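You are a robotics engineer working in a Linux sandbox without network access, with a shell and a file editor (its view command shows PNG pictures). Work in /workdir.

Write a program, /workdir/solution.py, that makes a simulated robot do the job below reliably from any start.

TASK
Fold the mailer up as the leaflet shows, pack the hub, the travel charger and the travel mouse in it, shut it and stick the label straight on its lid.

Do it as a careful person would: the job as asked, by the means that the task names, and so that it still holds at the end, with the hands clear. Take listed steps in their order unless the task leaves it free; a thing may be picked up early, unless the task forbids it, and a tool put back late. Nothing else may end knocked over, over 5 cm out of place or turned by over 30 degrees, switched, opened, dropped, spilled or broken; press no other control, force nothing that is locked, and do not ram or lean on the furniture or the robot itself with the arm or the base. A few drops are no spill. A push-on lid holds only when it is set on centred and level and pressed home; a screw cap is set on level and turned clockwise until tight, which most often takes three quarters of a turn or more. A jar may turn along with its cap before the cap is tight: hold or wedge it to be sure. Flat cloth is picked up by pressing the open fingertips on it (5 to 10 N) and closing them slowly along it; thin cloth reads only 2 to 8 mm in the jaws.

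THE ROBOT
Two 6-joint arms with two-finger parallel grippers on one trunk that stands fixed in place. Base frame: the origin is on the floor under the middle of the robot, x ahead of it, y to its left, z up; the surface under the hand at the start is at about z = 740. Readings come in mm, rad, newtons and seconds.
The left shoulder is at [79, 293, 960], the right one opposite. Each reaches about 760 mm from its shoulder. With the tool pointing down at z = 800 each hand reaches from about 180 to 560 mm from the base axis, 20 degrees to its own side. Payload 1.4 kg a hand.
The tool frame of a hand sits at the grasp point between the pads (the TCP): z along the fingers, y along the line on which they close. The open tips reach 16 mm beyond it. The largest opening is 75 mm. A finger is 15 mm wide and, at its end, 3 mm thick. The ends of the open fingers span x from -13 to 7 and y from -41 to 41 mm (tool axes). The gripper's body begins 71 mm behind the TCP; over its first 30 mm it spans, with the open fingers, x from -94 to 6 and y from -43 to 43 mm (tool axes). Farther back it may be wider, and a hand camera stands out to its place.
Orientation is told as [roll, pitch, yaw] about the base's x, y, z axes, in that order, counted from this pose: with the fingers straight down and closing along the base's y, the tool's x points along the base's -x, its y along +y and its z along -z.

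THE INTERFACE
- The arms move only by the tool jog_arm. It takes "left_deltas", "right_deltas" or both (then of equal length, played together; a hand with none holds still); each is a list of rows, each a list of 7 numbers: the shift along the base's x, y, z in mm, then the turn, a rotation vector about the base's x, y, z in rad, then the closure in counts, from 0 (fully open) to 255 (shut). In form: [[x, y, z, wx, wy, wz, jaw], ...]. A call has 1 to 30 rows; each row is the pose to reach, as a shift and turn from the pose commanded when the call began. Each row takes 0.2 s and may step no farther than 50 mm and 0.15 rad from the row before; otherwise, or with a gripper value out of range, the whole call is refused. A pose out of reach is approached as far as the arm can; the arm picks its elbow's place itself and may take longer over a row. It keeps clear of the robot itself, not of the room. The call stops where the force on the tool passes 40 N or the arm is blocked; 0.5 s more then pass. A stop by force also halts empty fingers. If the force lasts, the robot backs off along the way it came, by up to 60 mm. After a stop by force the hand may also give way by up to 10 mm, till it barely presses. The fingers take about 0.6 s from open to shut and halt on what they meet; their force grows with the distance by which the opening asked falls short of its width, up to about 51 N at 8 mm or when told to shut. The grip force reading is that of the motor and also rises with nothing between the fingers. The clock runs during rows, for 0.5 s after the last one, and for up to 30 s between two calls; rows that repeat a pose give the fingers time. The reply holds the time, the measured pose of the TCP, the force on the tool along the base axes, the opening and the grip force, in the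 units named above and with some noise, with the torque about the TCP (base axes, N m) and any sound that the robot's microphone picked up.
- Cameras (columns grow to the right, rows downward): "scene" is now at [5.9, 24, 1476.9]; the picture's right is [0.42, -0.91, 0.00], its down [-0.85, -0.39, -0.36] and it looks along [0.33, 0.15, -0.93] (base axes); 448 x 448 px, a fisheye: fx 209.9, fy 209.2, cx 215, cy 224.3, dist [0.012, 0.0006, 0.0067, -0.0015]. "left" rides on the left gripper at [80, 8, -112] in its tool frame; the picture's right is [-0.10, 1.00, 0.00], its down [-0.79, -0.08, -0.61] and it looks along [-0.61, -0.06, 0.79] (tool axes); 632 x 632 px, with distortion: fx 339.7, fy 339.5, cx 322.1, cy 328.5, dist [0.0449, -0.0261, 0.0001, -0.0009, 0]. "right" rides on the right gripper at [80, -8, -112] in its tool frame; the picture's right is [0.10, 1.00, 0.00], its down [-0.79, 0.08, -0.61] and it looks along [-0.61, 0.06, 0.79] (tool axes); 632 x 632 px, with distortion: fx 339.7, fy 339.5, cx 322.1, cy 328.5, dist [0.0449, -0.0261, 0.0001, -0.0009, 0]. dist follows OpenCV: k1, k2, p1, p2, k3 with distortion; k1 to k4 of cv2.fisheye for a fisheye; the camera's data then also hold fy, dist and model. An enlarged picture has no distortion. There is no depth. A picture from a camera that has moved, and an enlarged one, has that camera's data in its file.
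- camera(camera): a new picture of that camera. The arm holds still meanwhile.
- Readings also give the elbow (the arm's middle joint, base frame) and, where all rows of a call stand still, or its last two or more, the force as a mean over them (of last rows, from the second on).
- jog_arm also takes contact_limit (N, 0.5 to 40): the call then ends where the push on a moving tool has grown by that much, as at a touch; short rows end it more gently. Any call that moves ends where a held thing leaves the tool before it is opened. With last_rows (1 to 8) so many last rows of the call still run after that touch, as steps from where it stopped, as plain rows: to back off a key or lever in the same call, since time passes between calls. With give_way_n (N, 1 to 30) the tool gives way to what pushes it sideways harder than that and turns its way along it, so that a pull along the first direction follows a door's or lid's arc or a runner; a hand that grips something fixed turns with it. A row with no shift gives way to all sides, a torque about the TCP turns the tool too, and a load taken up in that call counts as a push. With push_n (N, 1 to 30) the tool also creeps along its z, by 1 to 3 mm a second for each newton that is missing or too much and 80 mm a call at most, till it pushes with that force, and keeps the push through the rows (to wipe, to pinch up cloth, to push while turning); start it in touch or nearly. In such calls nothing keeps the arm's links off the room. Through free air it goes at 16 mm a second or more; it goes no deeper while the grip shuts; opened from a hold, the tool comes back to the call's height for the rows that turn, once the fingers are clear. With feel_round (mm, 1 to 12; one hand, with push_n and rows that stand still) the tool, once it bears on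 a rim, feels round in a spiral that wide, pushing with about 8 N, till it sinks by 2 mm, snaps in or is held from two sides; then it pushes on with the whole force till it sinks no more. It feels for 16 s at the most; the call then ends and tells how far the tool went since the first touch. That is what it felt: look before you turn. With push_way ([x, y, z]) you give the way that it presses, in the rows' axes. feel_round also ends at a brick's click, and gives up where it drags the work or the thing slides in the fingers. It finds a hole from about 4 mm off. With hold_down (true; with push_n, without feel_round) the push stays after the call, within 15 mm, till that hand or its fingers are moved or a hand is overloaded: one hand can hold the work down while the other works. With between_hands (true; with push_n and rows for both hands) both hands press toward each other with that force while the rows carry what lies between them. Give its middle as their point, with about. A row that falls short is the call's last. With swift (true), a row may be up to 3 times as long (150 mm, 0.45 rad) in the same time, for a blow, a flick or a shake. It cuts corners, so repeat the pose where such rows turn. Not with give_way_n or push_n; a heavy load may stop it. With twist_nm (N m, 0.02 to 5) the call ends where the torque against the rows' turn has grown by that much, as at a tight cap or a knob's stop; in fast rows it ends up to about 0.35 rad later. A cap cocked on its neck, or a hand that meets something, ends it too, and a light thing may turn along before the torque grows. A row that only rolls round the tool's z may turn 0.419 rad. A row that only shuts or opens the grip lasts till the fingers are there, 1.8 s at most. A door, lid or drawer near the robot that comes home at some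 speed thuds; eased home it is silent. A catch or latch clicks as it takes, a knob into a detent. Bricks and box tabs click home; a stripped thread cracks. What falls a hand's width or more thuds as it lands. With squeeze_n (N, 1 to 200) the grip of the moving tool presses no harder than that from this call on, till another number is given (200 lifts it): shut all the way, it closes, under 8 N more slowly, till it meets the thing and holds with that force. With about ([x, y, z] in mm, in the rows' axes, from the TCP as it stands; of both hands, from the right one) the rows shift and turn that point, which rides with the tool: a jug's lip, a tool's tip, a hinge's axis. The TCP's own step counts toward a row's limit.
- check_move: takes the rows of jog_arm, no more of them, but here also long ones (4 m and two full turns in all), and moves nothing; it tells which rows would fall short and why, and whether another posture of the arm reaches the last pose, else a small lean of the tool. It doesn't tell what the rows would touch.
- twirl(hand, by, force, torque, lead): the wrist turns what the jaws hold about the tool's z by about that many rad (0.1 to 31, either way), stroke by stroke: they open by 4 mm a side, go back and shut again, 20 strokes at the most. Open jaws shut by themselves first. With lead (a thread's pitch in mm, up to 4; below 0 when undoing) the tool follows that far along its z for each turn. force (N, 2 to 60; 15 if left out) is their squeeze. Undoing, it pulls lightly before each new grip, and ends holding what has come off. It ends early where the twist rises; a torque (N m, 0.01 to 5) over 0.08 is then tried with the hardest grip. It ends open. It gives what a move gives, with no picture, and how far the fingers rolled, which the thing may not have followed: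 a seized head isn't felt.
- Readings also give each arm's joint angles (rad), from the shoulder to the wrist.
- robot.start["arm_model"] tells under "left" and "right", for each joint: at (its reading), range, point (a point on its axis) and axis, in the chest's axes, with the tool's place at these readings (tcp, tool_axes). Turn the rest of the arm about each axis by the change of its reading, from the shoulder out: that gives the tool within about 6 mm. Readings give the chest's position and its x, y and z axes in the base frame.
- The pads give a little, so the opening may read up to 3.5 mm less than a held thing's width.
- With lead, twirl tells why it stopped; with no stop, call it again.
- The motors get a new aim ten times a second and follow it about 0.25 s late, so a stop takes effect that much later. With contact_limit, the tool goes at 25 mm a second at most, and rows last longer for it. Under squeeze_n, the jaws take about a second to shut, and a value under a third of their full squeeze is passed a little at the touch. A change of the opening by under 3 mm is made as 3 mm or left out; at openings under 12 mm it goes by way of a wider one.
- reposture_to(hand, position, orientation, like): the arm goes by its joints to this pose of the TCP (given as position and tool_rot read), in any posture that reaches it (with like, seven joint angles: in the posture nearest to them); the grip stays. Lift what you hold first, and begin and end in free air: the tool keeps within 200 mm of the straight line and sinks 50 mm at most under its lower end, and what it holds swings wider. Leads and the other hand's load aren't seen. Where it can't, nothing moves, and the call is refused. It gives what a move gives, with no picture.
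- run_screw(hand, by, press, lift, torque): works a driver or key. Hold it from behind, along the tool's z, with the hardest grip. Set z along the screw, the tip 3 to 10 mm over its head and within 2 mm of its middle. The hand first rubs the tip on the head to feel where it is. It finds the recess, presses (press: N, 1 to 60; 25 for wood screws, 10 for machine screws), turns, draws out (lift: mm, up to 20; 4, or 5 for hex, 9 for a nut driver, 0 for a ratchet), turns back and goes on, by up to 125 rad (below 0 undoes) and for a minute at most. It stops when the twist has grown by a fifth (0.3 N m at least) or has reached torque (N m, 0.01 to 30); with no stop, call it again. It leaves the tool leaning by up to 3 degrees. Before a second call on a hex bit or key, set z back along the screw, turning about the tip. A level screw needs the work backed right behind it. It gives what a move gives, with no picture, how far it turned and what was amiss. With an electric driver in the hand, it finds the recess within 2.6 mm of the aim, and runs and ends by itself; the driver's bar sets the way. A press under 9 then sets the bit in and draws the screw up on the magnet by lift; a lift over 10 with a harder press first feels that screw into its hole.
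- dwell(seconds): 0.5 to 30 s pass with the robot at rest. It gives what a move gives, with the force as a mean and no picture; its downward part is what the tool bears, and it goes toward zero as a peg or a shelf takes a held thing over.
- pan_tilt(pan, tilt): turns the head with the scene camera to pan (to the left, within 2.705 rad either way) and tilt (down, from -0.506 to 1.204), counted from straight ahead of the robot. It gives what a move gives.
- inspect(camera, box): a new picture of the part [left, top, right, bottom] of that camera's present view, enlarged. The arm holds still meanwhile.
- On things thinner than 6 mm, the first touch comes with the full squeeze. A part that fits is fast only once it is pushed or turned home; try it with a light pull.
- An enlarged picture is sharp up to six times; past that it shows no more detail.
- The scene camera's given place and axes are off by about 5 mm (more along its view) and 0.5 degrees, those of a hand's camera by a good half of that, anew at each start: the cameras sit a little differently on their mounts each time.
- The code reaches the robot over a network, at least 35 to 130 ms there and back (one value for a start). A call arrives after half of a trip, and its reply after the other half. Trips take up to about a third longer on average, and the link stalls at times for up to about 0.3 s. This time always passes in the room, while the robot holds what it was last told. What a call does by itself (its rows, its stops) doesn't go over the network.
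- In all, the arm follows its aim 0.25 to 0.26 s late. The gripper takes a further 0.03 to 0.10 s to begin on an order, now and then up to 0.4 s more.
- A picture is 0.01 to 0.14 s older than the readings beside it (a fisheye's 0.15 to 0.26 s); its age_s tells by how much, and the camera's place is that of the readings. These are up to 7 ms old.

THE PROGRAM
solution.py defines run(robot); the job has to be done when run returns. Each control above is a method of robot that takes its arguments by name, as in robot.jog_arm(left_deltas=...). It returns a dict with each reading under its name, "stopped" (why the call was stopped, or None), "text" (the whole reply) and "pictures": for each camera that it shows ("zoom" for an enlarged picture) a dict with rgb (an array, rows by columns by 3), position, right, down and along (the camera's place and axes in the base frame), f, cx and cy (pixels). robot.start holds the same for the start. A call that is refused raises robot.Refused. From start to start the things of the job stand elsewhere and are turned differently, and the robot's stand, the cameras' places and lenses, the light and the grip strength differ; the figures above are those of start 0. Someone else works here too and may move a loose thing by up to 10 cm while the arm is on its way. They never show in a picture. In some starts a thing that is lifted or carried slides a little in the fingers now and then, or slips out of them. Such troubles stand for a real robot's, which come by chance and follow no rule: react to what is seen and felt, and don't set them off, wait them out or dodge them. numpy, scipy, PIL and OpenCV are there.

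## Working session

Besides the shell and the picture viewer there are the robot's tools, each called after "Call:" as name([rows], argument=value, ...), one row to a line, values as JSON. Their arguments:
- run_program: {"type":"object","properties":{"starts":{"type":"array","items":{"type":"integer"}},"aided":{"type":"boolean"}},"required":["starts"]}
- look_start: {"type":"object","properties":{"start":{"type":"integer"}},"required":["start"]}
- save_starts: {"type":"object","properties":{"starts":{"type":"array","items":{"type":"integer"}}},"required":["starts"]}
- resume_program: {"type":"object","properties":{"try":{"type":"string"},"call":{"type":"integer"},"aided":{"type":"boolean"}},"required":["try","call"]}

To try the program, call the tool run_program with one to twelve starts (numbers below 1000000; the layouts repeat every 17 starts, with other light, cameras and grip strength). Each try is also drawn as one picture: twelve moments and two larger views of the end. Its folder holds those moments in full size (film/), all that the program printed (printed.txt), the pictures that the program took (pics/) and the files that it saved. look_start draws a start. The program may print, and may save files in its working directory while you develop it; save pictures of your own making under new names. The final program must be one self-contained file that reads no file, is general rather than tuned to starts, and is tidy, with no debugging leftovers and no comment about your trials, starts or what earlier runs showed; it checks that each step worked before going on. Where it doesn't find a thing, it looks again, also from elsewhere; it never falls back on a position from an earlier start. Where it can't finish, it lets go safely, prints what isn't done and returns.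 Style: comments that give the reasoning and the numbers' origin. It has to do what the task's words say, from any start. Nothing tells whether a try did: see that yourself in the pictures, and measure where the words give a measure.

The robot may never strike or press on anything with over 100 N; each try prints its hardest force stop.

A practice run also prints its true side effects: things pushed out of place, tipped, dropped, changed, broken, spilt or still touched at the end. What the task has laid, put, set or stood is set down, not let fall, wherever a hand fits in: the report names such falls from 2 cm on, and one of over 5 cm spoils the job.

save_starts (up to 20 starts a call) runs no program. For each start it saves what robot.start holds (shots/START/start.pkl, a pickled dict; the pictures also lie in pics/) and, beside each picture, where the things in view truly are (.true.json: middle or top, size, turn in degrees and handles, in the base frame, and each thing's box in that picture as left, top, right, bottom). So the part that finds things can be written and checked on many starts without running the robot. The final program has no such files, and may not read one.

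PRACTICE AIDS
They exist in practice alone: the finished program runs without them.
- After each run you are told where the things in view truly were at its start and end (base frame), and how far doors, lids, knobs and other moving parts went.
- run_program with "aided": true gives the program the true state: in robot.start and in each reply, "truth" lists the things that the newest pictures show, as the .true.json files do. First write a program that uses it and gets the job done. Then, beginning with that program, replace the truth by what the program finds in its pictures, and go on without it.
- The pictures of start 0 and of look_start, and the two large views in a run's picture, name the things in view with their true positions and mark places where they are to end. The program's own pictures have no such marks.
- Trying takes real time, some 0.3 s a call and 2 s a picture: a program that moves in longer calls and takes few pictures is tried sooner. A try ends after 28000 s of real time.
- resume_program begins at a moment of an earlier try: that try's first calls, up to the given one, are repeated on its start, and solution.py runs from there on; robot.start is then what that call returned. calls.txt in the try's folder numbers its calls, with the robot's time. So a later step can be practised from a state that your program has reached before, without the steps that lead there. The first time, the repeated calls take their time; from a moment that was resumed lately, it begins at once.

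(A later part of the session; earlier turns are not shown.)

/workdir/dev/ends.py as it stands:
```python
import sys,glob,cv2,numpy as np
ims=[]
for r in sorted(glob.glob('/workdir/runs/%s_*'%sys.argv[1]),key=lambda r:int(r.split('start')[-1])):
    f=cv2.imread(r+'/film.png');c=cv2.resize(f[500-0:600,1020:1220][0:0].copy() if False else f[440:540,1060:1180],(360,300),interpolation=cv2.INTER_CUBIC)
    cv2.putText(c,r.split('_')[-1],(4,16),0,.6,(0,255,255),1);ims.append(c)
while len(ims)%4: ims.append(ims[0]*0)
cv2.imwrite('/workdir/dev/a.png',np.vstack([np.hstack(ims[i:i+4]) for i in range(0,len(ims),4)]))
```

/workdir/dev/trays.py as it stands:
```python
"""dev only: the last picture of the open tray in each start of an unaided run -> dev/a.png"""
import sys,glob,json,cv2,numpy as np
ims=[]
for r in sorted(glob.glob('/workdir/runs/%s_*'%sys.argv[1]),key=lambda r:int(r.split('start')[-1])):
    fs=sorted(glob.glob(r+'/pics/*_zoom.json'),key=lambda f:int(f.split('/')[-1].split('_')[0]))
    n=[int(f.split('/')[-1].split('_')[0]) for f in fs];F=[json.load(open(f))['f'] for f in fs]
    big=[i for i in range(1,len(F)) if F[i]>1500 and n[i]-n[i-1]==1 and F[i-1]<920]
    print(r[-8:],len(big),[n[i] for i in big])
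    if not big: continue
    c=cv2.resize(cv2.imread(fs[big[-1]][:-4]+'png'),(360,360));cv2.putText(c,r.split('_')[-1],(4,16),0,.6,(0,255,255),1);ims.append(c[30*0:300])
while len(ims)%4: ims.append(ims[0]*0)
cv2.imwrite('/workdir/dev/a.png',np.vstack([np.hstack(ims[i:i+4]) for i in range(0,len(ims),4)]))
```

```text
truly, at the start (base frame, mm): mailer middle [472.0, 66.0, 741.0], turned 54.0 degrees; hub middle [414.0, 405.0, 748.0], turned -14.0 degrees; mailer inside top [469.0, 69.0, 743.0], turned 54.0 degrees; travel charger middle [306.0, -187.0, 751.0], turned -113.0 degrees; travel mouse middle [601.0, 321.0, 752.0], turned -124.0 degrees; label middle [531.0, -356.0, 815.0], turned -105.0 degrees; mailer left inner wall middle [358.0, -91.0, 741.0], turned to 0.0 degrees (shut 90.0, open 0.0); mailer left wall top middle [376.0, -66.0, 741.0], turned to 0.0 degrees (shut 90.0, open 0.0); mailer left outer wall middle [395.0, -40.0, 741.0], turned to -0.0 degrees (shut 90.0, open 0.0); mailer left back ear middle [331.0, 15.0, 741.0], turned to 0.0 degrees (shut 90.0, open 0.0); mailer left front ear middle [467.0, -84.0, 741.0], turned to -0.0 degrees (shut 90.0, open 0.0); mailer tuck flap middle [272.0, 212.0, 741.0], turned to -0.0 degrees (shut 90.0, open 0.0); mailer lid middle [336.0, 165.0, 741.0], turned to -0.0 degrees (shut 90.0, open 0.0); mailer right lid wing middle [402.0, 257.0, 741.0], turned to 0.0 degrees (shut 90.0, open 0.0); mailer left lid wing middle [269.0, 75.0, 741.0], turned to 0.0 degrees (shut 90.0, open 0.0); mailer back wall middle [404.0, 116.0, 741.0], turned to -0.0 degrees (shut 90.0, open 0.0)
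truly, at the end (base frame, mm): mailer middle [360.0, -7.0, 741.0], turned -89.0 degrees; travel charger middle [349.0, -51.0, 754.0], turned -90.0 degrees; label middle [359.0, -30.0, 801.0], turned -89.0 degrees; orange clip caddy middle [290.0, 400.0, 759.0], turned -84.0 degrees; label feeder middle [556.0, -372.0, 777.0], turned -97.0 degrees; mailer right wall top middle [362.0, -107.0, 799.0], turned to 80.5 degrees (shut 90.0, open 0.0); mailer right front ear middle [330.0, -108.0, 769.0], turned to 89.5 degrees (shut 90.0, open 0.0); mailer right outer wall middle [362.0, -111.0, 770.0], turned to 89.6 degrees (shut 90.0, open 0.0); mailer right lid wing middle [361.0, -99.0, 778.0], turned to 90.0 degrees (shut 90.0, open 0.0); mailer right inner wall middle [362.0, -104.0, 772.0], turned to 98.7 degrees (shut 90.0, open 0.0); mailer left wall top middle [358.0, 93.0, 799.0], turned to 80.6 degrees (shut 90.0, open 0.0); mailer left front ear middle [326.0, 92.0, 769.0], turned to 89.5 degrees (shut 90.0, open 0.0); mailer left outer wall middle [358.0, 96.0, 770.0], turned to 89.6 degrees (shut 90.0, open 0.0); mailer left inner wall middle [358.0, 89.0, 772.0], turned to 98.6 degrees (shut 90.0, open 0.0); mailer left lid wing middle [357.0, 84.0, 778.0], turned to 91.7 degrees (shut 90.0, open 0.0)
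truly, parts that move: mailer left inner wall turns from 90 (shut) to 0 (open) degrees: 0 at the start, 0 to 110 on the way, 98.6 at the end; mailer left wall top turns from 90 (shut) to 0 (open) degrees: 0 at the start, -0.2 to 99.1 on the way, 80.6 at the end; mailer left outer wall turns from 90 (shut) to 0 (open) degrees: -0 at the start, -0 to 90.5 on the way, 89.6 at the end; mailer left back ear turns from 90 (shut) to 0 (open) degrees: 0 at the start, -5.1 to 148.8 on the way, 89.5 at the end; mailer left front ear turns from 90 (shut) to 0 (open) degrees: -0 at the start, -13.8 to 151.3 on the way, 89.5 at the end; mailer tuck flap turns from 90 (shut) to 0 (open) degrees: -0 at the start, -0 to 112.4 on the way, 91.7 at the end; mailer lid turns from 90 (shut) to 0 (open) degrees: -0 at the start, -23.9 to 88.3 on the way, 87.9 at the end; mailer right lid wing turns from 90 (shut) to 0 (open) degrees: 0 at the start, -4.8 to 152.9 on the way, 90 at the end
The mailer is folded, packed, shut and labelled.

start 239: the program ran to its end; ended at 1042 s after 632 calls; force stops 0; side effects: none; picture: runs/149_start239/film.png
truly, at the start (base frame, mm): mailer middle [419.0, 37.0, 741.0], turned -91.0 degrees; hub middle [558.0, 264.0, 748.0], turned -106.0 degrees; mailer inside top [423.0, 37.0, 743.0], turned -91.0 degrees; travel charger middle [346.0, -249.0, 751.0], turned -26.0 degrees; travel mouse middle [473.0, 427.0, 752.0], turned -119.0 degrees; label middle [657.0, -173.0, 815.0], turned -52.0 degrees; mailer right front ear middle [333.0, -86.0, 741.0], turned to -0.0 degrees (shut 90.0, open 0.0); mailer right outer wall middle [417.0, -95.0, 741.0], turned to -0.0 degrees (shut 90.0, open 0.0); mailer right wall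 top middle [416.0, -127.0, 741.0], turned to 0.0 degrees (shut 90.0, open 0.0); mailer left front ear middle [337.0, 163.0, 741.0], turned to -0.0 degrees (shut 90.0, open 0.0); mailer right inner wall middle [416.0, -158.0, 741.0], turned to 0.0 degrees (shut 90.0, open 0.0); mailer front wall middle [334.0, 38.0, 741.0], turned to 0.0 degrees (shut 90.0, open 0.0); mailer left outer wall middle [421.0, 169.0, 741.0], turned to -0.0 degrees (shut 90.0, open 0.0); mailer left wall top middle [421.0, 201.0, 741.0], turned to 0.0 degrees (shut 90.0, open 0.0); mailer right back ear middle [500.0, -89.0, 741.0], turned to 0.0 degrees (shut 90.0, open 0.0); mailer left inner wall middle [422.0, 232.0, 741.0], turned to 0.0 degrees (shut 90.0, open 0.0)
truly, at the end (base frame, mm): mailer middle [359.0, 0.0, 741.0], turned -89.0 degrees; label middle [361.0, -24.0, 801.0], turned -89.0 degrees; orange clip caddy middle [340.0, 450.0, 759.0], turned -84.0 degrees; mailer left wall top middle [357.0, 100.0, 799.0], turned to 81.3 degrees (shut 90.0, open 0.0); mailer left front ear middle [325.0, 99.0, 769.0], turned to 89.5 degrees (shut 90.0, open 0.0); mailer right wall top middle [362.0, -101.0, 799.0], turned to 80.4 degrees (shut 90.0, open 0.0); mailer left outer wall middle [357.0, 103.0, 770.0], turned to 89.6 degrees (shut 90.0, open 0.0); mailer left inner wall middle [357.0, 96.0, 772.0], turned to 97.9 degrees (shut 90.0, open 0.0); mailer left lid wing middle [356.0, 90.0, 778.0], turned to 93.5 degrees (shut 90.0, open 0.0); mailer right front ear middle [330.0, -101.0, 769.0], turned to 89.5 degrees (shut 90.0, open 0.0); mailer right outer wall middle [362.0, -104.0, 770.0], turned to 89.6 degrees (shut 90.0, open 0.0); mailer left back ear middle [388.0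, 101.0, 768.0], turned to 89.5 degrees (shut 90.0, open 0.0); mailer right inner wall middle [362.0, -97.0, 772.0], turned to 98.8 degrees (shut 90.0, open 0.0); mailer right lid wing middle [360.0, -92.0, 778.0], turned to 92.1 degrees (shut 90.0, open 0.0)
truly, parts that move: mailer right front ear turns from 90 (shut) to 0 (open) degrees: -0 at the start, -31.4 to 152.3 on the way, 89.5 at the end; mailer right outer wall turns from 90 (shut) to 0 (open) degrees: -0 at the start, -0 to 90.5 on the way, 89.6 at the end; mailer right wall top turns from 90 (shut) to 0 (open) degrees: 0 at the start, -0.2 to 98 on the way, 80.4 at the end; mailer left front ear turns from 90 (shut) to 0 (open) degrees: -0 at the start, -64.8 to 154.8 on the way, 89.5 at the end; mailer right inner wall turns from 90 (shut) to 0 (open) degrees: 0 at the start, 0 to 106.9 on the way, 98.8 at the end; mailer front wall turns from 90 (shut) to 0 (open) degrees: 0 at the start, -0.1 to 159 on the way, 89.1 at the end; mailer left outer wall turns from 90 (shut) to 0 (open) degrees: -0 at the start, -0 to 90.5 on the way, 89.6 at the end; mailer left wall top turns from 90 (shut) to 0 (open) degrees: 0 at the start, -0.2 to 98.1 on the way, 81.3 at the end
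The mailer is folded, packed, shut and labelled.

start 240: the program ran to its end; ended at 1163 s after 747 calls; force stops 0; side effects: none; picture: runs/149_start240/film.png
truly, at the start (base frame, mm): mailer middle [435.0, 22.0, 741.0], turned 164.0 degrees; hub middle [351.0, 223.0, 748.0], turned -82.0 degrees; mailer inside top [434.0, 18.0, 743.0], turned 164.0 degrees; travel charger middle [322.0, -295.0, 751.0], turned -152.0 degrees; travel mouse middle [535.0, 249.0, 752.0], turned -135.0 degrees; label middle [488.0, -443.0, 815.0], turned -71.0 degrees; mailer right outer wall middle [308.0, 57.0, 741.0], turned to -0.0 degrees (shut 90.0, open 0.0); mailer right wall top middle [277.0, 66.0, 741.0], turned to 0.0 degrees (shut 90.0, open 0.0); mailer right front ear middle [337.0, 136.0, 741.0], turned to -0.0 degrees (shut 90.0, open 0.0); mailer right inner wall middle [247.0, 74.0, 741.0], turned to 0.0 degrees (shut 90.0, open 0.0); mailer right back ear middle [292.0, -25.0, 741.0], turned to 0.0 degrees (shut 90.0, open 0.0); mailer front wall middle [458.0, 103.0, 741.0], turned to 0.0 degrees (shut 90.0, open 0.0); mailer back wall middle [412.0, -60.0, 741.0], turned to -0.0 degrees (shut 90.0, open 0.0); mailer right lid wing middle [280.0, -111.0, 741.0], turned to 0.0 degrees (shut 90.0, open 0.0); mailer tuck flap middle [367.0, -217.0, 741.0], turned to -0.0 degrees (shut 90.0, open 0.0); mailer lid middle [389.0, -141.0, 741.0], turned to -0.0 degrees (shut 90.0, open 0.0)
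truly, at the end (base frame, mm): mailer middle [388.0, -6.0, 741.0], turned -74.0 degrees; label middle [393.0, -26.0, 801.0], turned -75.0 degrees; orange clip caddy middle [290.0, 350.0, 759.0], turned -84.0 degrees; label feeder middle [524.0, -430.0, 777.0], turned -71.0 degrees; mailer left wall top middle [361.0, 90.0, 799.0], turned to 80.3 degrees (shut 90.0, open 0.0); mailer right front ear middle [385.0, -111.0, 769.0], turned to 89.5 degrees (shut 90.0, open 0.0); mailer right wall top middle [416.0, -102.0, 799.0], turned to 80.0 degrees (shut 90.0, open 0.0); mailer left outer wall middle [360.0, 93.0, 770.0], turned to 89.6 degrees (shut 90.0, open 0.0); mailer left front ear middle [330.0, 81.0, 769.0], turned to 89.5 degrees (shut 90.0, open 0.0); mailer right outer wall middle [416.0, -106.0, 770.0], turned to 89.6 degrees (shut 90.0, open 0.0); mailer left inner wall middle [362.0, 87.0, 772.0], turned to 98.9 degrees (shut 90.0, open 0.0); mailer right lid wing middle [412.0, -95.0, 778.0], turned to 90.8 degrees (shut 90.0, open 0.0); mailer left lid wing middle [362.0, 81.0, 778.0], turned to 92.4 degrees (shut 90.0, open 0.0); mailer left back ear middle [391.0, 99.0, 768.0], turned to 89.5 degrees (shut 90.0, open 0.0); mailer right inner wall middle [415.0, -99.0, 772.0], turned to 99.2 degrees (shut 90.0, open 0.0)
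truly, parts that move: mailer right outer wall turns from 90 (shut) to 0 (open) degrees: -0 at the start, -0 to 90.5 on the way, 89.6 at the end; mailer right wall top turns from 90 (shut) to 0 (open) degrees: 0 at the start, -0.1 to 98.5 on the way, 80 at the end; mailer right front ear turns from 90 (shut) to 0 (open) degrees: -0 at the start, -27.2 to 146.3 on the way, 89.5 at the end; mailer right inner wall turns from 90 (shut) to 0 (open) degrees: 0 at the start, 0 to 106.8 on the way, 99.2 at the end; mailer right back ear turns from 90 (shut) to 0 (open) degrees: 0 at the start, -1.1 to 147.8 on the way, 89.5 at the end; mailer front wall turns from 90 (shut) to 0 (open) degrees: 0 at the start, 0 to 147.7 on the way, 89.1 at the end; mailer back wall turns from 90 (shut) to 0 (open) degrees: -0 at the start, -0.7 to 91.4 on the way, 91.3 at the end; mailer right lid wing turns from 90 (shut) to 0 (open) degrees: 0 at the start, -3.2 to 155.7 on the way, 90.8 at the end
The mailer is folded, packed, shut and labelled.

start 241: the program ran to its end; ended at 1055 s after 678 calls; force stops 0; side effects: none; picture: runs/149_start241/film.png
truly, at the start (base frame, mm): mailer middle [315.0, -21.0, 741.0], turned -85.0 degrees; hub middle [334.0, 278.0, 748.0], turned 172.0 degrees; mailer inside top [319.0, -21.0, 743.0], turned -85.0 degrees; travel charger middle [288.0, -392.0, 751.0], turned -67.0 degrees; travel mouse middle [526.0, 177.0, 752.0], turned -99.0 degrees; label middle [393.0, -411.0, 815.0], turned -112.0 degrees; mailer left front ear middle [220.0, 96.0, 741.0], turned to -0.0 degrees (shut 90.0, open 0.0); mailer left outer wall middle [303.0, 110.0, 741.0], turned to -0.0 degrees (shut 90.0, open 0.0); mailer left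 wall top middle [300.0, 142.0, 741.0], turned to 0.0 degrees (shut 90.0, open 0.0); mailer front wall middle [230.0, -29.0, 741.0], turned to 0.0 degrees (shut 90.0, open 0.0); mailer left inner wall middle [297.0, 173.0, 741.0], turned to 0.0 degrees (shut 90.0, open 0.0); mailer left back ear middle [387.0, 111.0, 741.0], turned to 0.0 degrees (shut 90.0, open 0.0); mailer back wall middle [400.0, -13.0, 741.0], turned to -0.0 degrees (shut 90.0, open 0.0); mailer right inner wall middle [332.0, -215.0, 741.0], turned to 0.0 degrees (shut 90.0, open 0.0); mailer right wall top middle [329.0, -184.0, 741.0], turned to 0.0 degrees (shut 90.0, open 0.0); mailer right outer wall middle [327.0, -153.0, 741.0], turned to -0.0 degrees (shut 90.0, open 0.0)
truly, at the end (base frame, mm): mailer middle [364.0, 28.0, 741.0], turned -85.0 degrees; label middle [364.0, 5.0, 801.0], turned -85.0 degrees; orange clip caddy middle [290.0, 350.0, 759.0], turned -84.0 degrees; label feeder middle [415.0, -423.0, 777.0], turned -108.0 degrees; mailer left wall top middle [356.0, 128.0, 799.0], turned to 80.3 degrees (shut 90.0, open 0.0); mailer left front ear middle [324.0, 125.0, 769.0], turned to 89.5 degrees (shut 90.0, open 0.0); mailer left outer wall middle [355.0, 132.0, 770.0], turned to 89.6 degrees (shut 90.0, open 0.0); mailer left lid wing middle [355.0, 120.0, 778.0], turned to 91.4 degrees (shut 90.0, open 0.0); mailer left inner wall middle [356.0, 124.0, 772.0], turned to 98.9 degrees (shut 90.0, open 0.0); mailer left back ear middle [387.0, 131.0, 768.0], turned to 89.5 degrees (shut 90.0, open 0.0); mailer right wall top middle [373.0, -71.0, 799.0], turned to 80.3 degrees (shut 90.0, open 0.0)
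truly, parts that move: mailer left front ear turns from 90 (shut) to 0 (open) degrees: -0 at the start, -18.2 to 153.3 on the way, 89.5 at the end; mailer left outer wall turns from 90 (shut) to 0 (open) degrees: -0 at the start, -0 to 90.4 on the way, 89.6 at the end; mailer left wall top turns from 90 (shut) to 0 (open) degrees: 0 at the start, -0.2 to 99.4 on the way, 80.3 at the end; mailer front wall turns from 90 (shut) to 0 (open) degrees: 0 at the start, -0.2 to 151.4 on the way, 89.1 at the end; mailer left inner wall turns from 90 (shut) to 0 (open) degrees: 0 at the start, 0 to 105.5 on the way, 98.9 at the end; mailer left back ear turns from 90 (shut) to 0 (open) degrees: 0 at the start, -5 to 148.8 on the way, 89.5 at the end; mailer back wall turns from 90 (shut) to 0 (open) degrees: -0 at the start, -0.9 to 91.4 on the way, 91.3 at the end; mailer right inner wall turns from 90 (shut) to 0 (open) degrees: 0 at the start, 0 to 109.1 on the way, 98.9 at the end
The mailer is folded, packed, shut and labelled.

start 242: the program ran to its end; ended at 1064 s after 594 calls; force stops 0; side effects: none; picture: runs/149_start242/film.png
truly, at the start (base frame, mm): mailer middle [394.0, -4.0, 741.0], turned -104.0 degrees; hub middle [432.0, 314.0, 748.0], turned 101.0 degrees; mailer inside top [397.0, -5.0, 743.0], turned -104.0 degrees; travel charger middle [374.0, -386.0, 751.0], turned -171.0 degrees; travel mouse middle [529.0, 340.0, 752.0], turned -67.0 degrees; label middle [494.0, -256.0, 815.0], turned -119.0 degrees; mailer left front ear middle [343.0, 137.0, 741.0], turned to -0.0 degrees (shut 90.0, open 0.0); mailer left wall top middle [433.0, 155.0, 741.0], turned to 0.0 degrees (shut 90.0, open 0.0); mailer left outer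 wall middle [426.0, 124.0, 741.0], turned to -0.0 degrees (shut 90.0, open 0.0); mailer left inner wall middle [441.0, 185.0, 741.0], turned to 0.0 degrees (shut 90.0, open 0.0); mailer right front ear middle [282.0, -105.0, 741.0], turned to -0.0 degrees (shut 90.0, open 0.0); mailer right wall top middle [354.0, -163.0, 741.0], turned to 0.0 degrees (shut 90.0, open 0.0); mailer right outer wall middle [361.0, -132.0, 741.0], turned to -0.0 degrees (shut 90.0, open 0.0); mailer right inner wall middle [346.0, -194.0, 741.0], turned to 0.0 degrees (shut 90.0, open 0.0); mailer front wall middle [311.0, 16.0, 741.0], turned to 0.0 degrees (shut 90.0, open 0.0); mailer left back ear middle [505.0, 96.0, 741.0], turned to 0.0 degrees (shut 90.0, open 0.0)
truly, at the end (base frame, mm): mailer middle [353.0, -9.0, 741.0], turned -91.0 degrees; label middle [353.0, -34.0, 801.0], turned -91.0 degrees; orange clip caddy middle [340.0, 400.0, 759.0], turned -84.0 degrees; label feeder middle [519.0, -276.0, 777.0], turned -113.0 degrees; mailer right wall top middle [352.0, -109.0, 799.0], turned to 80.5 degrees (shut 90.0, open 0.0); mailer right front ear middle [320.0, -108.0, 769.0], turned to 89.5 degrees (shut 90.0, open 0.0); mailer right outer wall middle [352.0, -112.0, 770.0], turned to 89.6 degrees (shut 90.0, open 0.0); mailer left wall top middle [355.0, 92.0, 799.0], turned to 80.1 degrees (shut 90.0, open 0.0); mailer right lid wing middle [351.0, -101.0, 778.0], turned to 90.0 degrees (shut 90.0, open 0.0); mailer right inner wall middle [352.0, -105.0, 772.0], turned to 98.7 degrees (shut 90.0, open 0.0); mailer left front ear middle [322.0, 92.0, 769.0], turned to 89.5 degrees (shut 90.0, open 0.0); mailer left outer wall middle [355.0, 95.0, 770.0], turned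 to 89.6 degrees (shut 90.0, open 0.0); mailer left lid wing middle [353.0, 83.0, 778.0], turned to 91.0 degrees (shut 90.0, open 0.0); mailer left inner wall middle [354.0, 88.0, 772.0], turned to 99.1 degrees (shut 90.0, open 0.0); mailer left back ear middle [386.0, 91.0, 768.0], turned to 89.5 degrees (shut 90.0, open 0.0)
truly, parts that move: mailer left front ear turns from 90 (shut) to 0 (open) degrees: -0 at the start, -38.2 to 156.9 on the way, 89.5 at the end; mailer left wall top turns from 90 (shut) to 0 (open) degrees: 0 at the start, -0.1 to 98.5 on the way, 80.1 at the end; mailer left outer wall turns from 90 (shut) to 0 (open) degrees: -0 at the start, -0 to 90.4 on the way, 89.6 at the end; mailer left inner wall turns from 90 (shut) to 0 (open) degrees: 0 at the start, 0 to 103.3 on the way, 99.1 at the end; mailer right front ear turns from 90 (shut) to 0 (open) degrees: -0 at the start, -17.6 to 152.2 on the way, 89.5 at the end; mailer right wall top turns from 90 (shut) to 0 (open) degrees: 0 at the start, -0.2 to 98.6 on the way, 80.5 at the end; mailer right outer wall turns from 90 (shut) to 0 (open) degrees: -0 at the start, -0 to 90.5 on the way, 89.6 at the end; mailer right inner wall turns from 90 (shut) to 0 (open) degrees: 0 at the start, 0 to 111.9 on the way, 98.7 at the end
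The mailer is folded, packed, shut and labelled.

start 243: the program ran to its end; ended at 1107 s after 663 calls; force stops 0; side effects: none; picture: runs/149_start243/film.png
truly, at the start (base frame, mm): mailer middle [480.0, 81.0, 741.0], turned 146.0 degrees; hub middle [422.0, 401.0, 748.0], turned 172.0 degrees; mailer inside top [477.0, 77.0, 743.0], turned 146.0 degrees; travel charger middle [316.0, -321.0, 751.0], turned -165.0 degrees; travel mouse middle [503.0, 289.0, 752.0], turned 77.0 degrees; label middle [515.0, -237.0, 815.0], turned -97.0 degrees; mailer right outer wall middle [370.0, 154.0, 741.0], turned to -0.0 degrees (shut 90.0, open 0.0); mailer right wall top middle [343.0, 172.0, 741.0], turned to 0.0 degrees (shut 90.0, open 0.0); mailer tuck flap middle [342.0, -126.0, 741.0], turned to -0.0 degrees (shut 90.0, open 0.0); mailer right inner wall middle [317.0, 189.0, 741.0], turned to 0.0 degrees (shut 90.0, open 0.0); mailer lid middle [386.0, -60.0, 741.0], turned to -0.0 degrees (shut 90.0, open 0.0); mailer right front ear middle [422.0, 220.0, 741.0], turned to -0.0 degrees (shut 90.0, open 0.0); mailer right back ear middle [329.0, 80.0, 741.0], turned to 0.0 degrees (shut 90.0, open 0.0); mailer right lid wing middle [292.0, 2.0, 741.0], turned to 0.0 degrees (shut 90.0, open 0.0); mailer back wall middle [432.0, 10.0, 741.0], turned to -0.0 degrees (shut 90.0, open 0.0); mailer left lid wing middle [480.0, -123.0, 741.0], turned to 0.0 degrees (shut 90.0, open 0.0)
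truly, at the end (base frame, mm): mailer middle [352.0, -5.0, 741.0], turned -89.0 degrees; label middle [355.0, -28.0, 801.0], turned -89.0 degrees; orange clip caddy middle [290.0, 400.0, 759.0], turned -84.0 degrees; mailer right wall top middle [354.0, -106.0, 799.0], turned to 80.1 degrees (shut 90.0, open 0.0); mailer left wall top middle [350.0, 95.0, 799.0], turned to 80.5 degrees (shut 90.0, open 0.0); mailer right front ear middle [322.0, -106.0, 769.0], turned to 89.5 degrees (shut 90.0, open 0.0); mailer left front ear middle [318.0, 94.0, 769.0], turned to 89.5 degrees (shut 90.0, open 0.0); mailer right outer wall middle [354.0, -109.0, 770.0], turned to 89.6 degrees (shut 90.0, open 0.0); mailer left outer wall middle [350.0, 98.0, 770.0], turned to 89.6 degrees (shut 90.0, open 0.0); mailer right lid wing middle [353.0, -97.0, 778.0], turned to 90.1 degrees (shut 90.0, open 0.0); mailer right inner wall middle [354.0, -102.0, 772.0], turned to 99.1 degrees (shut 90.0, open 0.0); mailer left inner wall middle [350.0, 91.0, 772.0], turned to 98.7 degrees (shut 90.0, open 0.0); mailer left lid wing middle [349.0, 85.0, 778.0], turned to 93.0 degrees (shut 90.0, open 0.0); label feeder middle [552.0, -242.0, 777.0], turned -97.0 degrees; mailer left back ear middle [381.0, 95.0, 768.0], turned to 89.5 degrees (shut 90.0, open 0.0)
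truly, parts that move: mailer right outer wall turns from 90 (shut) to 0 (open) degrees: -0 at the start, -0.1 to 90.5 on the way, 89.6 at the end; mailer right wall top turns from 90 (shut) to 0 (open) degrees: 0 at the start, -0.2 to 97.8 on the way, 80.1 at the end; mailer tuck flap turns from 90 (shut) to 0 (open) degrees: -0 at the start, -0.1 to 112.8 on the way, 91.6 at the end; mailer right inner wall turns from 90 (shut) to 0 (open) degrees: 0 at the start, 0 to 111.8 on the way, 99.1 at the end; mailer lid turns from 90 (shut) to 0 (open) degrees: -0 at the start, -24.3 to 88.3 on the way, 87.9 at the end; mailer right front ear turns from 90 (shut) to 0 (open) degrees: -0 at the start, -56.2 to 150.5 on the way, 89.5 at the end; mailer right back ear turns from 90 (shut) to 0 (open) degrees: 0 at the start, -1 to 149.1 on the way, 89.5 at the end; mailer right lid wing turns from 90 (shut) to 0 (open) degrees: 0 at the start, -3 to 154.6 on the way, 90.1 at the end
The mailer is folded, packed, shut and labelled.

start 244: the program ran to its end; ended at 1058 s after 620 calls; force stops 0; side effects: none; picture: runs/149_start244/film.png
truly, at the start (base frame, mm): mailer middle [457.0, -67.0, 741.0], turned -159.0 degrees; hub middle [565.0, 141.0, 748.0], turned -79.0 degrees; mailer inside top [459.0, -71.0, 743.0], turned -159.0 degrees; travel charger middle [391.0, -544.0, 751.0], turned 140.0 degrees; travel mouse middle [327.0, 118.0, 752.0], turned -66.0 degrees; label middle [643.0, -379.0, 815.0], turned -118.0 degrees; mailer right front ear middle [310.0, -35.0, 741.0], turned to -0.0 degrees (shut 90.0, open 0.0); mailer front wall middle [426.0, 12.0, 741.0], turned to 0.0 degrees (shut 90.0, open 0.0); mailer right outer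 wall middle [334.0, -115.0, 741.0], turned to -0.0 degrees (shut 90.0, open 0.0); mailer right wall top middle [304.0, -127.0, 741.0], turned to 0.0 degrees (shut 90.0, open 0.0); mailer right inner wall middle [275.0, -138.0, 741.0], turned to 0.0 degrees (shut 90.0, open 0.0); orange clip caddy middle [340.0, 250.0, 759.0], turned -84.0 degrees; mailer right back ear middle [371.0, -190.0, 741.0], turned to 0.0 degrees (shut 90.0, open 0.0); mailer left front ear middle [543.0, 56.0, 741.0], turned to -0.0 degrees (shut 90.0, open 0.0); mailer back wall middle [488.0, -146.0, 741.0], turned to -0.0 degrees (shut 90.0, open 0.0); mailer left outer wall middle [580.0, -19.0, 741.0], turned to -0.0 degrees (shut 90.0, open 0.0)
truly, at the end (base frame, mm): mailer middle [355.0, -10.0, 741.0], turned -89.0 degrees; travel charger middle [344.0, -53.0, 754.0], turned 91.0 degrees; label middle [355.0, -35.0, 801.0], turned -89.0 degrees; orange clip caddy middle [340.0, 250.0, 759.0], turned -84.0 degrees; mailer right wall top middle [358.0, -110.0, 799.0], turned to 79.3 degrees (shut 90.0, open 0.0); mailer right front ear middle [326.0, -111.0, 769.0], turned to 89.5 degrees (shut 90.0, open 0.0); mailer right outer wall middle [358.0, -113.0, 770.0], turned to 89.6 degrees (shut 90.0, open 0.0); mailer right lid wing middle [357.0, -102.0, 778.0], turned to 90.6 degrees (shut 90.0, open 0.0); mailer right inner wall middle [358.0, -106.0, 772.0], turned to 99.8 degrees (shut 90.0, open 0.0); mailer left wall top middle [353.0, 90.0, 799.0], turned to 80.3 degrees (shut 90.0, open 0.0); mailer left front ear middle [321.0, 89.0, 769.0], turned to 89.5 degrees (shut 90.0, open 0.0); mailer left outer wall middle [353.0, 94.0, 770.0], turned to 89.6 degrees (shut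 90.0, open 0.0); mailer left inner wall middle [353.0, 86.0, 772.0], turned to 98.9 degrees (shut 90.0, open 0.0); mailer left lid wing middle [352.0, 81.0, 778.0], turned to 92.5 degrees (shut 90.0, open 0.0); mailer left back ear middle [384.0, 91.0, 768.0], turned to 89.5 degrees (shut 90.0, open 0.0)
truly, parts that move: mailer right front ear turns from 90 (shut) to 0 (open) degrees: -0 at the start, -31.4 to 151.4 on the way, 89.5 at the end; mailer front wall turns from 90 (shut) to 0 (open) degrees: 0 at the start, -0.7 to 149.3 on the way, 89.1 at the end; mailer right outer wall turns from 90 (shut) to 0 (open) degrees: -0 at the start, -0.2 to 90.5 on the way, 89.6 at the end; mailer right wall top turns from 90 (shut) to 0 (open) degrees: 0 at the start, -0.1 to 99.1 on the way, 79.3 at the end; mailer right inner wall turns from 90 (shut) to 0 (open) degrees: 0 at the start, 0 to 109.2 on the way, 99.8 at the end; mailer right back ear turns from 90 (shut) to 0 (open) degrees: 0 at the start, -1.1 to 150.5 on the way, 89.5 at the end; mailer left front ear turns from 90 (shut) to 0 (open) degrees: -0 at the start, -14.5 to 153.6 on the way, 89.5 at the end; mailer back wall turns from 90 (shut) to 0 (open) degrees: -0 at the start, -0.8 to 91.4 on the way, 91.3 at the end
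The mailer is folded, packed, shut and labelled.

start 245: the program ran to its end; ended at 1051 s after 629 calls; force stops 0; side effects: none; picture: runs/149_start245/film.png
truly, at the start (base frame, mm): mailer middle [358.0, -92.0, 741.0], turned -104.0 degrees; hub middle [520.0, 311.0, 748.0], turned -163.0 degrees; mailer inside top [362.0, -93.0, 743.0], turned -104.0 degrees; travel charger middle [306.0, -412.0, 751.0], turned -144.0 degrees; travel mouse middle [523.0, 188.0, 752.0], turned -72.0 degrees; label middle [630.0, -369.0, 815.0], turned -87.0 degrees; mailer right outer wall middle [326.0, -220.0, 741.0], turned to -0.0 degrees (shut 90.0, open 0.0); mailer right wall top middle [318.0, -250.0, 741.0], turned to 0.0 degrees (shut 90.0, open 0.0); mailer right back ear middle [409.0, -233.0, 741.0], turned to 0.0 degrees (shut 90.0, open 0.0); mailer right front ear middle [247.0, -192.0, 741.0], turned to -0.0 degrees (shut 90.0, open 0.0); mailer right inner wall middle [311.0, -281.0, 741.0], turned to 0.0 degrees (shut 90.0, open 0.0); orange clip caddy middle [340.0, 300.0, 759.0], turned -84.0 degrees; mailer back wall middle [441.0, -112.0, 741.0], turned to -0.0 degrees (shut 90.0, open 0.0); mailer front wall middle [276.0, -71.0, 741.0], turned to 0.0 degrees (shut 90.0, open 0.0); mailer right lid wing middle [495.0, -242.0, 741.0], turned to 0.0 degrees (shut 90.0, open 0.0); mailer lid middle [522.0, -133.0, 741.0], turned to -0.0 degrees (shut 90.0, open 0.0)
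truly, at the end (base frame, mm): mailer middle [354.0, -6.0, 741.0], turned -90.0 degrees; label middle [351.0, -28.0, 801.0], turned -90.0 degrees; orange clip caddy middle [340.0, 300.0, 759.0], turned -84.0 degrees; mailer right wall top middle [355.0, -106.0, 799.0], turned to 80.3 degrees (shut 90.0, open 0.0); mailer left wall top middle [353.0, 94.0, 799.0], turned to 81.3 degrees (shut 90.0, open 0.0); mailer right front ear middle [323.0, -106.0, 769.0], turned to 89.5 degrees (shut 90.0, open 0.0); mailer left front ear middle [321.0, 94.0, 769.0], turned to 89.5 degrees (shut 90.0, open 0.0); mailer right outer wall middle [355.0, -109.0, 770.0], turned to 89.6 degrees (shut 90.0, open 0.0); mailer left outer wall middle [353.0, 98.0, 770.0], turned to 89.6 degrees (shut 90.0, open 0.0); mailer right lid wing middle [354.0, -98.0, 778.0], turned to 90.1 degrees (shut 90.0, open 0.0); mailer right inner wall middle [355.0, -102.0, 772.0], turned to 98.8 degrees (shut 90.0, open 0.0); mailer left lid wing middle [353.0, 86.0, 778.0], turned to 91.1 degrees (shut 90.0, open 0.0); mailer left inner wall middle [353.0, 90.0, 772.0], turned to 97.9 degrees (shut 90.0, open 0.0); mailer left back ear middle [384.0, 94.0, 768.0], turned to 89.5 degrees (shut 90.0, open 0.0)
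truly, parts that move: mailer right outer wall turns from 90 (shut) to 0 (open) degrees: -0 at the start, -0.1 to 90.4 on the way, 89.6 at the end; mailer right wall top turns from 90 (shut) to 0 (open) degrees: 0 at the start, -0.2 to 98.8 on the way, 80.3 at the end; mailer right back ear turns from 90 (shut) to 0 (open) degrees: 0 at the start, -1 to 150.6 on the way, 89.5 at the end; mailer right front ear turns from 90 (shut) to 0 (open) degrees: -0 at the start, -28.1 to 144.5 on the way, 89.5 at the end; mailer right inner wall turns from 90 (shut) to 0 (open) degrees: 0 at the start, 0 to 108.6 on the way, 98.8 at the end; mailer back wall turns from 90 (shut) to 0 (open) degrees: -0 at the start, -0.6 to 91.4 on the way, 91.3 at the end; mailer front wall turns from 90 (shut) to 0 (open) degrees: 0 at the start, -0.5 to 148.5 on the way, 89.1 at the end; mailer right lid wing turns from 90 (shut) to 0 (open) degrees: 0 at the start, -3.9 to 155 on the way, 90.1 at the end
The mailer is folded, packed, shut and labelled.

start 246: the program ran to its end; ended at 1049 s after 692 calls; force stops 0; side effects: none; picture: runs/149_start246/film.png
truly, at the start (base frame, mm): mailer middle [412.0, -159.0, 741.0], turned 19.0 degrees; hub middle [399.0, 338.0, 748.0], turned -67.0 degrees; mailer inside top [410.0, -156.0, 743.0], turned 19.0 degrees; travel charger middle [299.0, -445.0, 751.0], turned -27.0 degrees; travel mouse middle [463.0, 470.0, 752.0], turned 97.0 degrees; label middle [388.0, -397.0, 815.0], turned -81.0 degrees; mailer left outer wall middle [287.0, -203.0, 741.0], turned to -0.0 degrees (shut 90.0, open 0.0); mailer tuck flap middle [330.0, 75.0, 741.0], turned to -0.0 degrees (shut 90.0, open 0.0); mailer left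 front ear middle [321.0, -279.0, 741.0], turned to -0.0 degrees (shut 90.0, open 0.0); mailer left wall top middle [257.0, -213.0, 741.0], turned to 0.0 degrees (shut 90.0, open 0.0); mailer left inner wall middle [227.0, -223.0, 741.0], turned to 0.0 degrees (shut 90.0, open 0.0); mailer left lid wing middle [249.0, -36.0, 741.0], turned to 0.0 degrees (shut 90.0, open 0.0); mailer lid middle [356.0, 0.0, 741.0], turned to -0.0 degrees (shut 90.0, open 0.0); mailer left back ear middle [266.0, -121.0, 741.0], turned to 0.0 degrees (shut 90.0, open 0.0); mailer front wall middle [439.0, -239.0, 741.0], turned to 0.0 degrees (shut 90.0, open 0.0); label feeder middle [425.0, -391.0, 777.0], turned -81.0 degrees
truly, at the end (base frame, mm): mailer middle [374.0, 0.0, 741.0], turned -68.0 degrees; label middle [384.0, -20.0, 801.0], turned -69.0 degrees; orange clip caddy middle [290.0, 350.0, 759.0], turned -84.0 degrees; label feeder middle [425.0, -391.0, 777.0], turned -81.0 degrees; mailer left wall top middle [336.0, 93.0, 799.0], turned to 80.6 degrees (shut 90.0, open 0.0); mailer left outer wall middle [335.0, 96.0, 770.0], turned to 89.6 degrees (shut 90.0, open 0.0); mailer left back ear middle [365.0, 105.0, 768.0], turned to 89.5 degrees (shut 90.0, open 0.0); mailer left inner wall middle [338.0, 90.0, 772.0], turned to 98.6 degrees (shut 90.0, open 0.0); mailer right front ear middle [382.0, -104.0, 769.0], turned to 89.5 degrees (shut 90.0, open 0.0); mailer left lid wing middle [339.0, 84.0, 778.0], turned to 92.1 degrees (shut 90.0, open 0.0); mailer left front ear middle [307.0, 81.0, 769.0], turned to 89.5 degrees (shut 90.0, open 0.0); mailer right wall top middle [412.0, -92.0, 799.0], turned to 80.1 degrees (shut 90.0, open 0.0); mailer right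 outer wall middle [413.0, -96.0, 770.0], turned to 89.6 degrees (shut 90.0, open 0.0); mailer right lid wing middle [408.0, -85.0, 778.0], turned to 89.5 degrees (shut 90.0, open 0.0); mailer right inner wall middle [411.0, -89.0, 772.0], turned to 99.0 degrees (shut 90.0, open 0.0)
truly, parts that move: mailer left outer wall turns from 90 (shut) to 0 (open) degrees: -0 at the start, -0.1 to 90.4 on the way, 89.6 at the end; mailer tuck flap turns from 90 (shut) to 0 (open) degrees: -0 at the start, -0 to 113.3 on the way, 91.6 at the end; mailer left front ear turns from 90 (shut) to 0 (open) degrees: -0 at the start, -14.3 to 152.3 on the way, 89.5 at the end; mailer left wall top turns from 90 (shut) to 0 (open) degrees: 0 at the start, -0.2 to 99.2 on the way, 80.6 at the end; mailer left inner wall turns from 90 (shut) to 0 (open) degrees: 0 at the start, 0 to 110.7 on the way, 98.6 at the end; mailer left lid wing turns from 90 (shut) to 0 (open) degrees: 0 at the start, -3.2 to 156.1 on the way, 92.1 at the end; mailer lid turns from 90 (shut) to 0 (open) degrees: -0 at the start, -24.9 to 88.3 on the way, 87.9 at the end; mailer left back ear turns from 90 (shut) to 0 (open) degrees: 0 at the start, -5.2 to 149 on the way, 89.5 at the end
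The mailer is folded, packed, shut and labelled.
```

```bash
cd /workdir && python dev/ends.py 149 && cp dev/a.png dev/ends149.png && python dev/trays.py 149 && cp dev/a.png dev/trays149.png && python dev/slips.py all 149; cat dev/slips.py; cat runs/149_*/printed.txt | sort | uniq -c
```

```text
start235 8 [438, 461, 464, 482, 510, 545, 548, 573]
start236 6 [508, 533, 536, 562, 565, 590]
start237 7 [379, 403, 406, 429, 479, 482, 506]
start238 6 [412, 437, 440, 465, 468, 493]
start239 7 [428, 453, 456, 475, 510, 513, 539]
start240 7 [494, 519, 522, 541, 602, 605, 631]
start241 6 [508, 533, 536, 561, 564, 588]
start242 7 [352, 375, 451, 454, 480, 483, 506]
start243 6 [493, 517, 520, 545, 548, 572]
start244 6 [425, 449, 452, 476, 479, 502]
start245 7 [386, 405, 456, 459, 485, 488, 538]
start246 7 [481, 506, 509, 535, 538, 550, 585]
"""dev only: the head's first picture after each slip"""
import glob,re,os,sys,cv2,json
sys.path.insert(0,'/workdir/dev');from mont import mont
ims=[];lab=[]
for d in sorted(sum((glob.glob(f'/workdir/runs/{r}_*') for r in sys.argv[2:]),[])):
    L=[l.split()[:4] for l in open(d+'/calls.txt')]
    s=''.join({'jog_arm':'.','inspect':'I','camera':'C','check_move':'?','dwell':'d','reposture_to':'R','pan_tilt':'P'}.get(l[3],'x') for l in L)
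    zooms=sorted(glob.glob(d+'/pics/*_zoom.png'),key=lambda f:int(os.path.basename(f).split('_')[0]))
    for m in re.finditer(r'(?<!d)C(\.{4,12}(?:I+\.{0,8})%s)RR'%('?' if sys.argv[1]=='all' else ''),s[60:]):
        k=s[:60+m.end()].count('I')-s.count('I')
        if k<0 and -k<=len(zooms): ims.append(cv2.imread(zooms[k]));lab.append(os.path.basename(d)+' '+L[60+m.end()-3][0])
mont(ims,5,300,labels=lab)
     12 The mailer is folded, packed, shut and labelled.
```

View /workdir/dev/ends149.png

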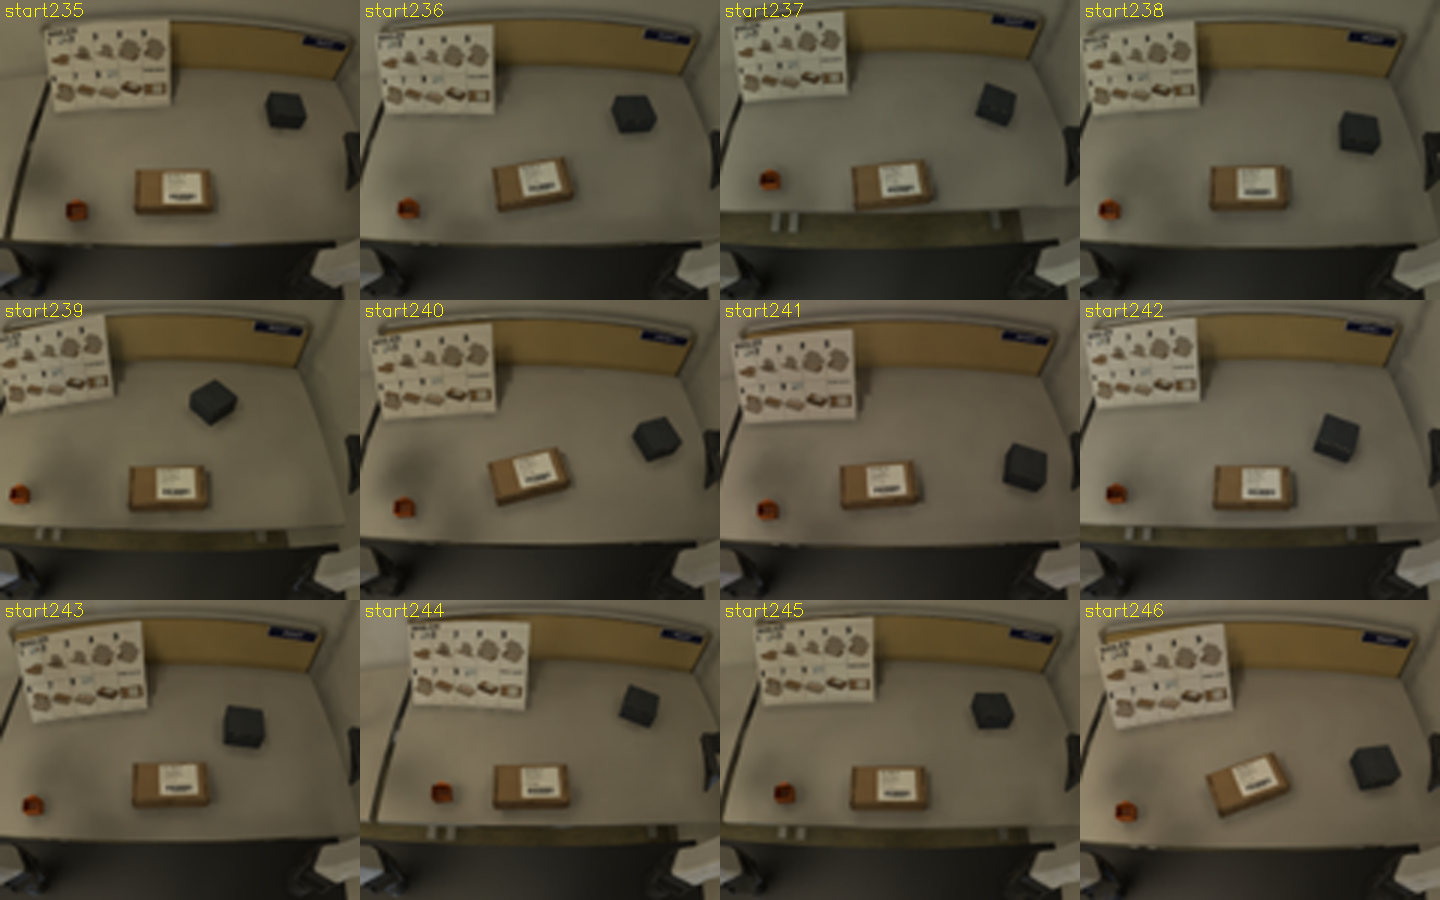

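View /workdir/dev/trays149.png

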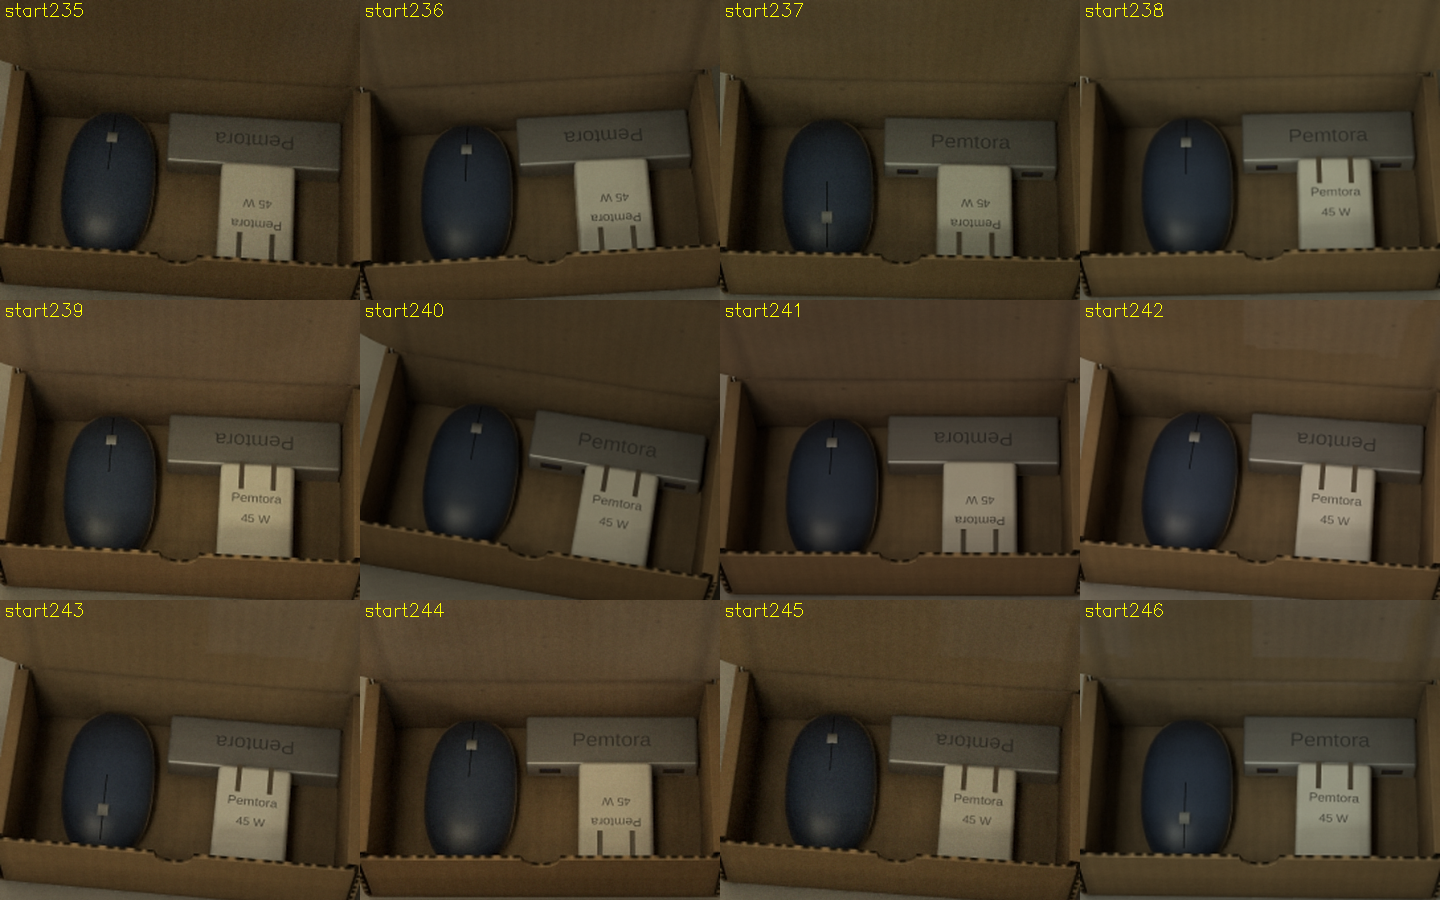

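View /workdir/dev/a.png

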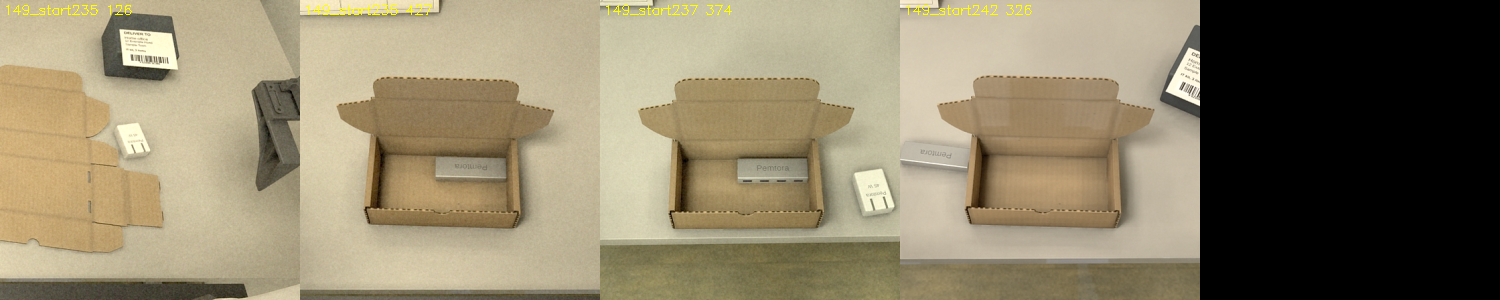

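```bash
cd /workdir && python - <<'E'
import glob,os
for d in sorted(glob.glob('runs/149_*')):
    L=[l.split()[:4] for l in open(d+'/calls.txt')]
    s=''.join({'jog_arm':'.','inspect':'I','camera':'C','check_move':'?','dwell':'d','reposture_to':'R','pan_tilt':'P'}.get(l[3],'x') for l in L)
    print(os.path.basename(d),[i+1 for i,c in enumerate(s) if c=='R'])
E
sed -n 535,560p runs/149_start246/calls.txt | cut -c1-100
```

```text
149_start235 [1, 2, 127, 128, 335, 336, 372, 373, 428, 429]
149_start236 [1, 2, 400, 401, 439, 440]
149_start237 [1, 2, 289, 290, 375, 376]
149_start238 [1, 2, 188, 190, 320, 321, 356, 357]
149_start239 [1, 2, 340, 341, 375, 376]
149_start240 [1, 2, 403, 404, 441, 442]
149_start241 [1, 2, 416, 417, 453, 454]
149_start242 [1, 2, 265, 266, 303, 304, 327, 328]
149_start243 [1, 2, 400, 401, 438, 439]
149_start244 [1, 2, 324, 325]
149_start245 [1, 2, 281, 282, 320, 321]
149_start246 [1, 2, 414, 415]
535 760.0 s jog_arm
536 760.0 s inspect
537 760.2 s inspect
538 765.4 s jog_arm
539 766.4 s jog_arm
540 767.4 s jog_arm
541 769.7 s jog_arm
542 771.1 s jog_arm
543 771.2 s inspect
544 773.5 s jog_arm
545 775.0 s jog_arm
546 775.1 s inspect
547 780.6 s jog_arm
548 781.5 s jog_arm
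549 783.3 s jog_arm
550 788.7 s jog_arm
551 789.9 s jog_arm
552 792.3 s jog_arm
553 800.8 s dwell
554 802.2 s jog_arm
555 803.8 s jog_arm
556 806.4 s jog_arm
557 809.0 s jog_arm
558 813.2 s jog_arm
559 813.2 s inspect
560 818.5 s jog_arm
```

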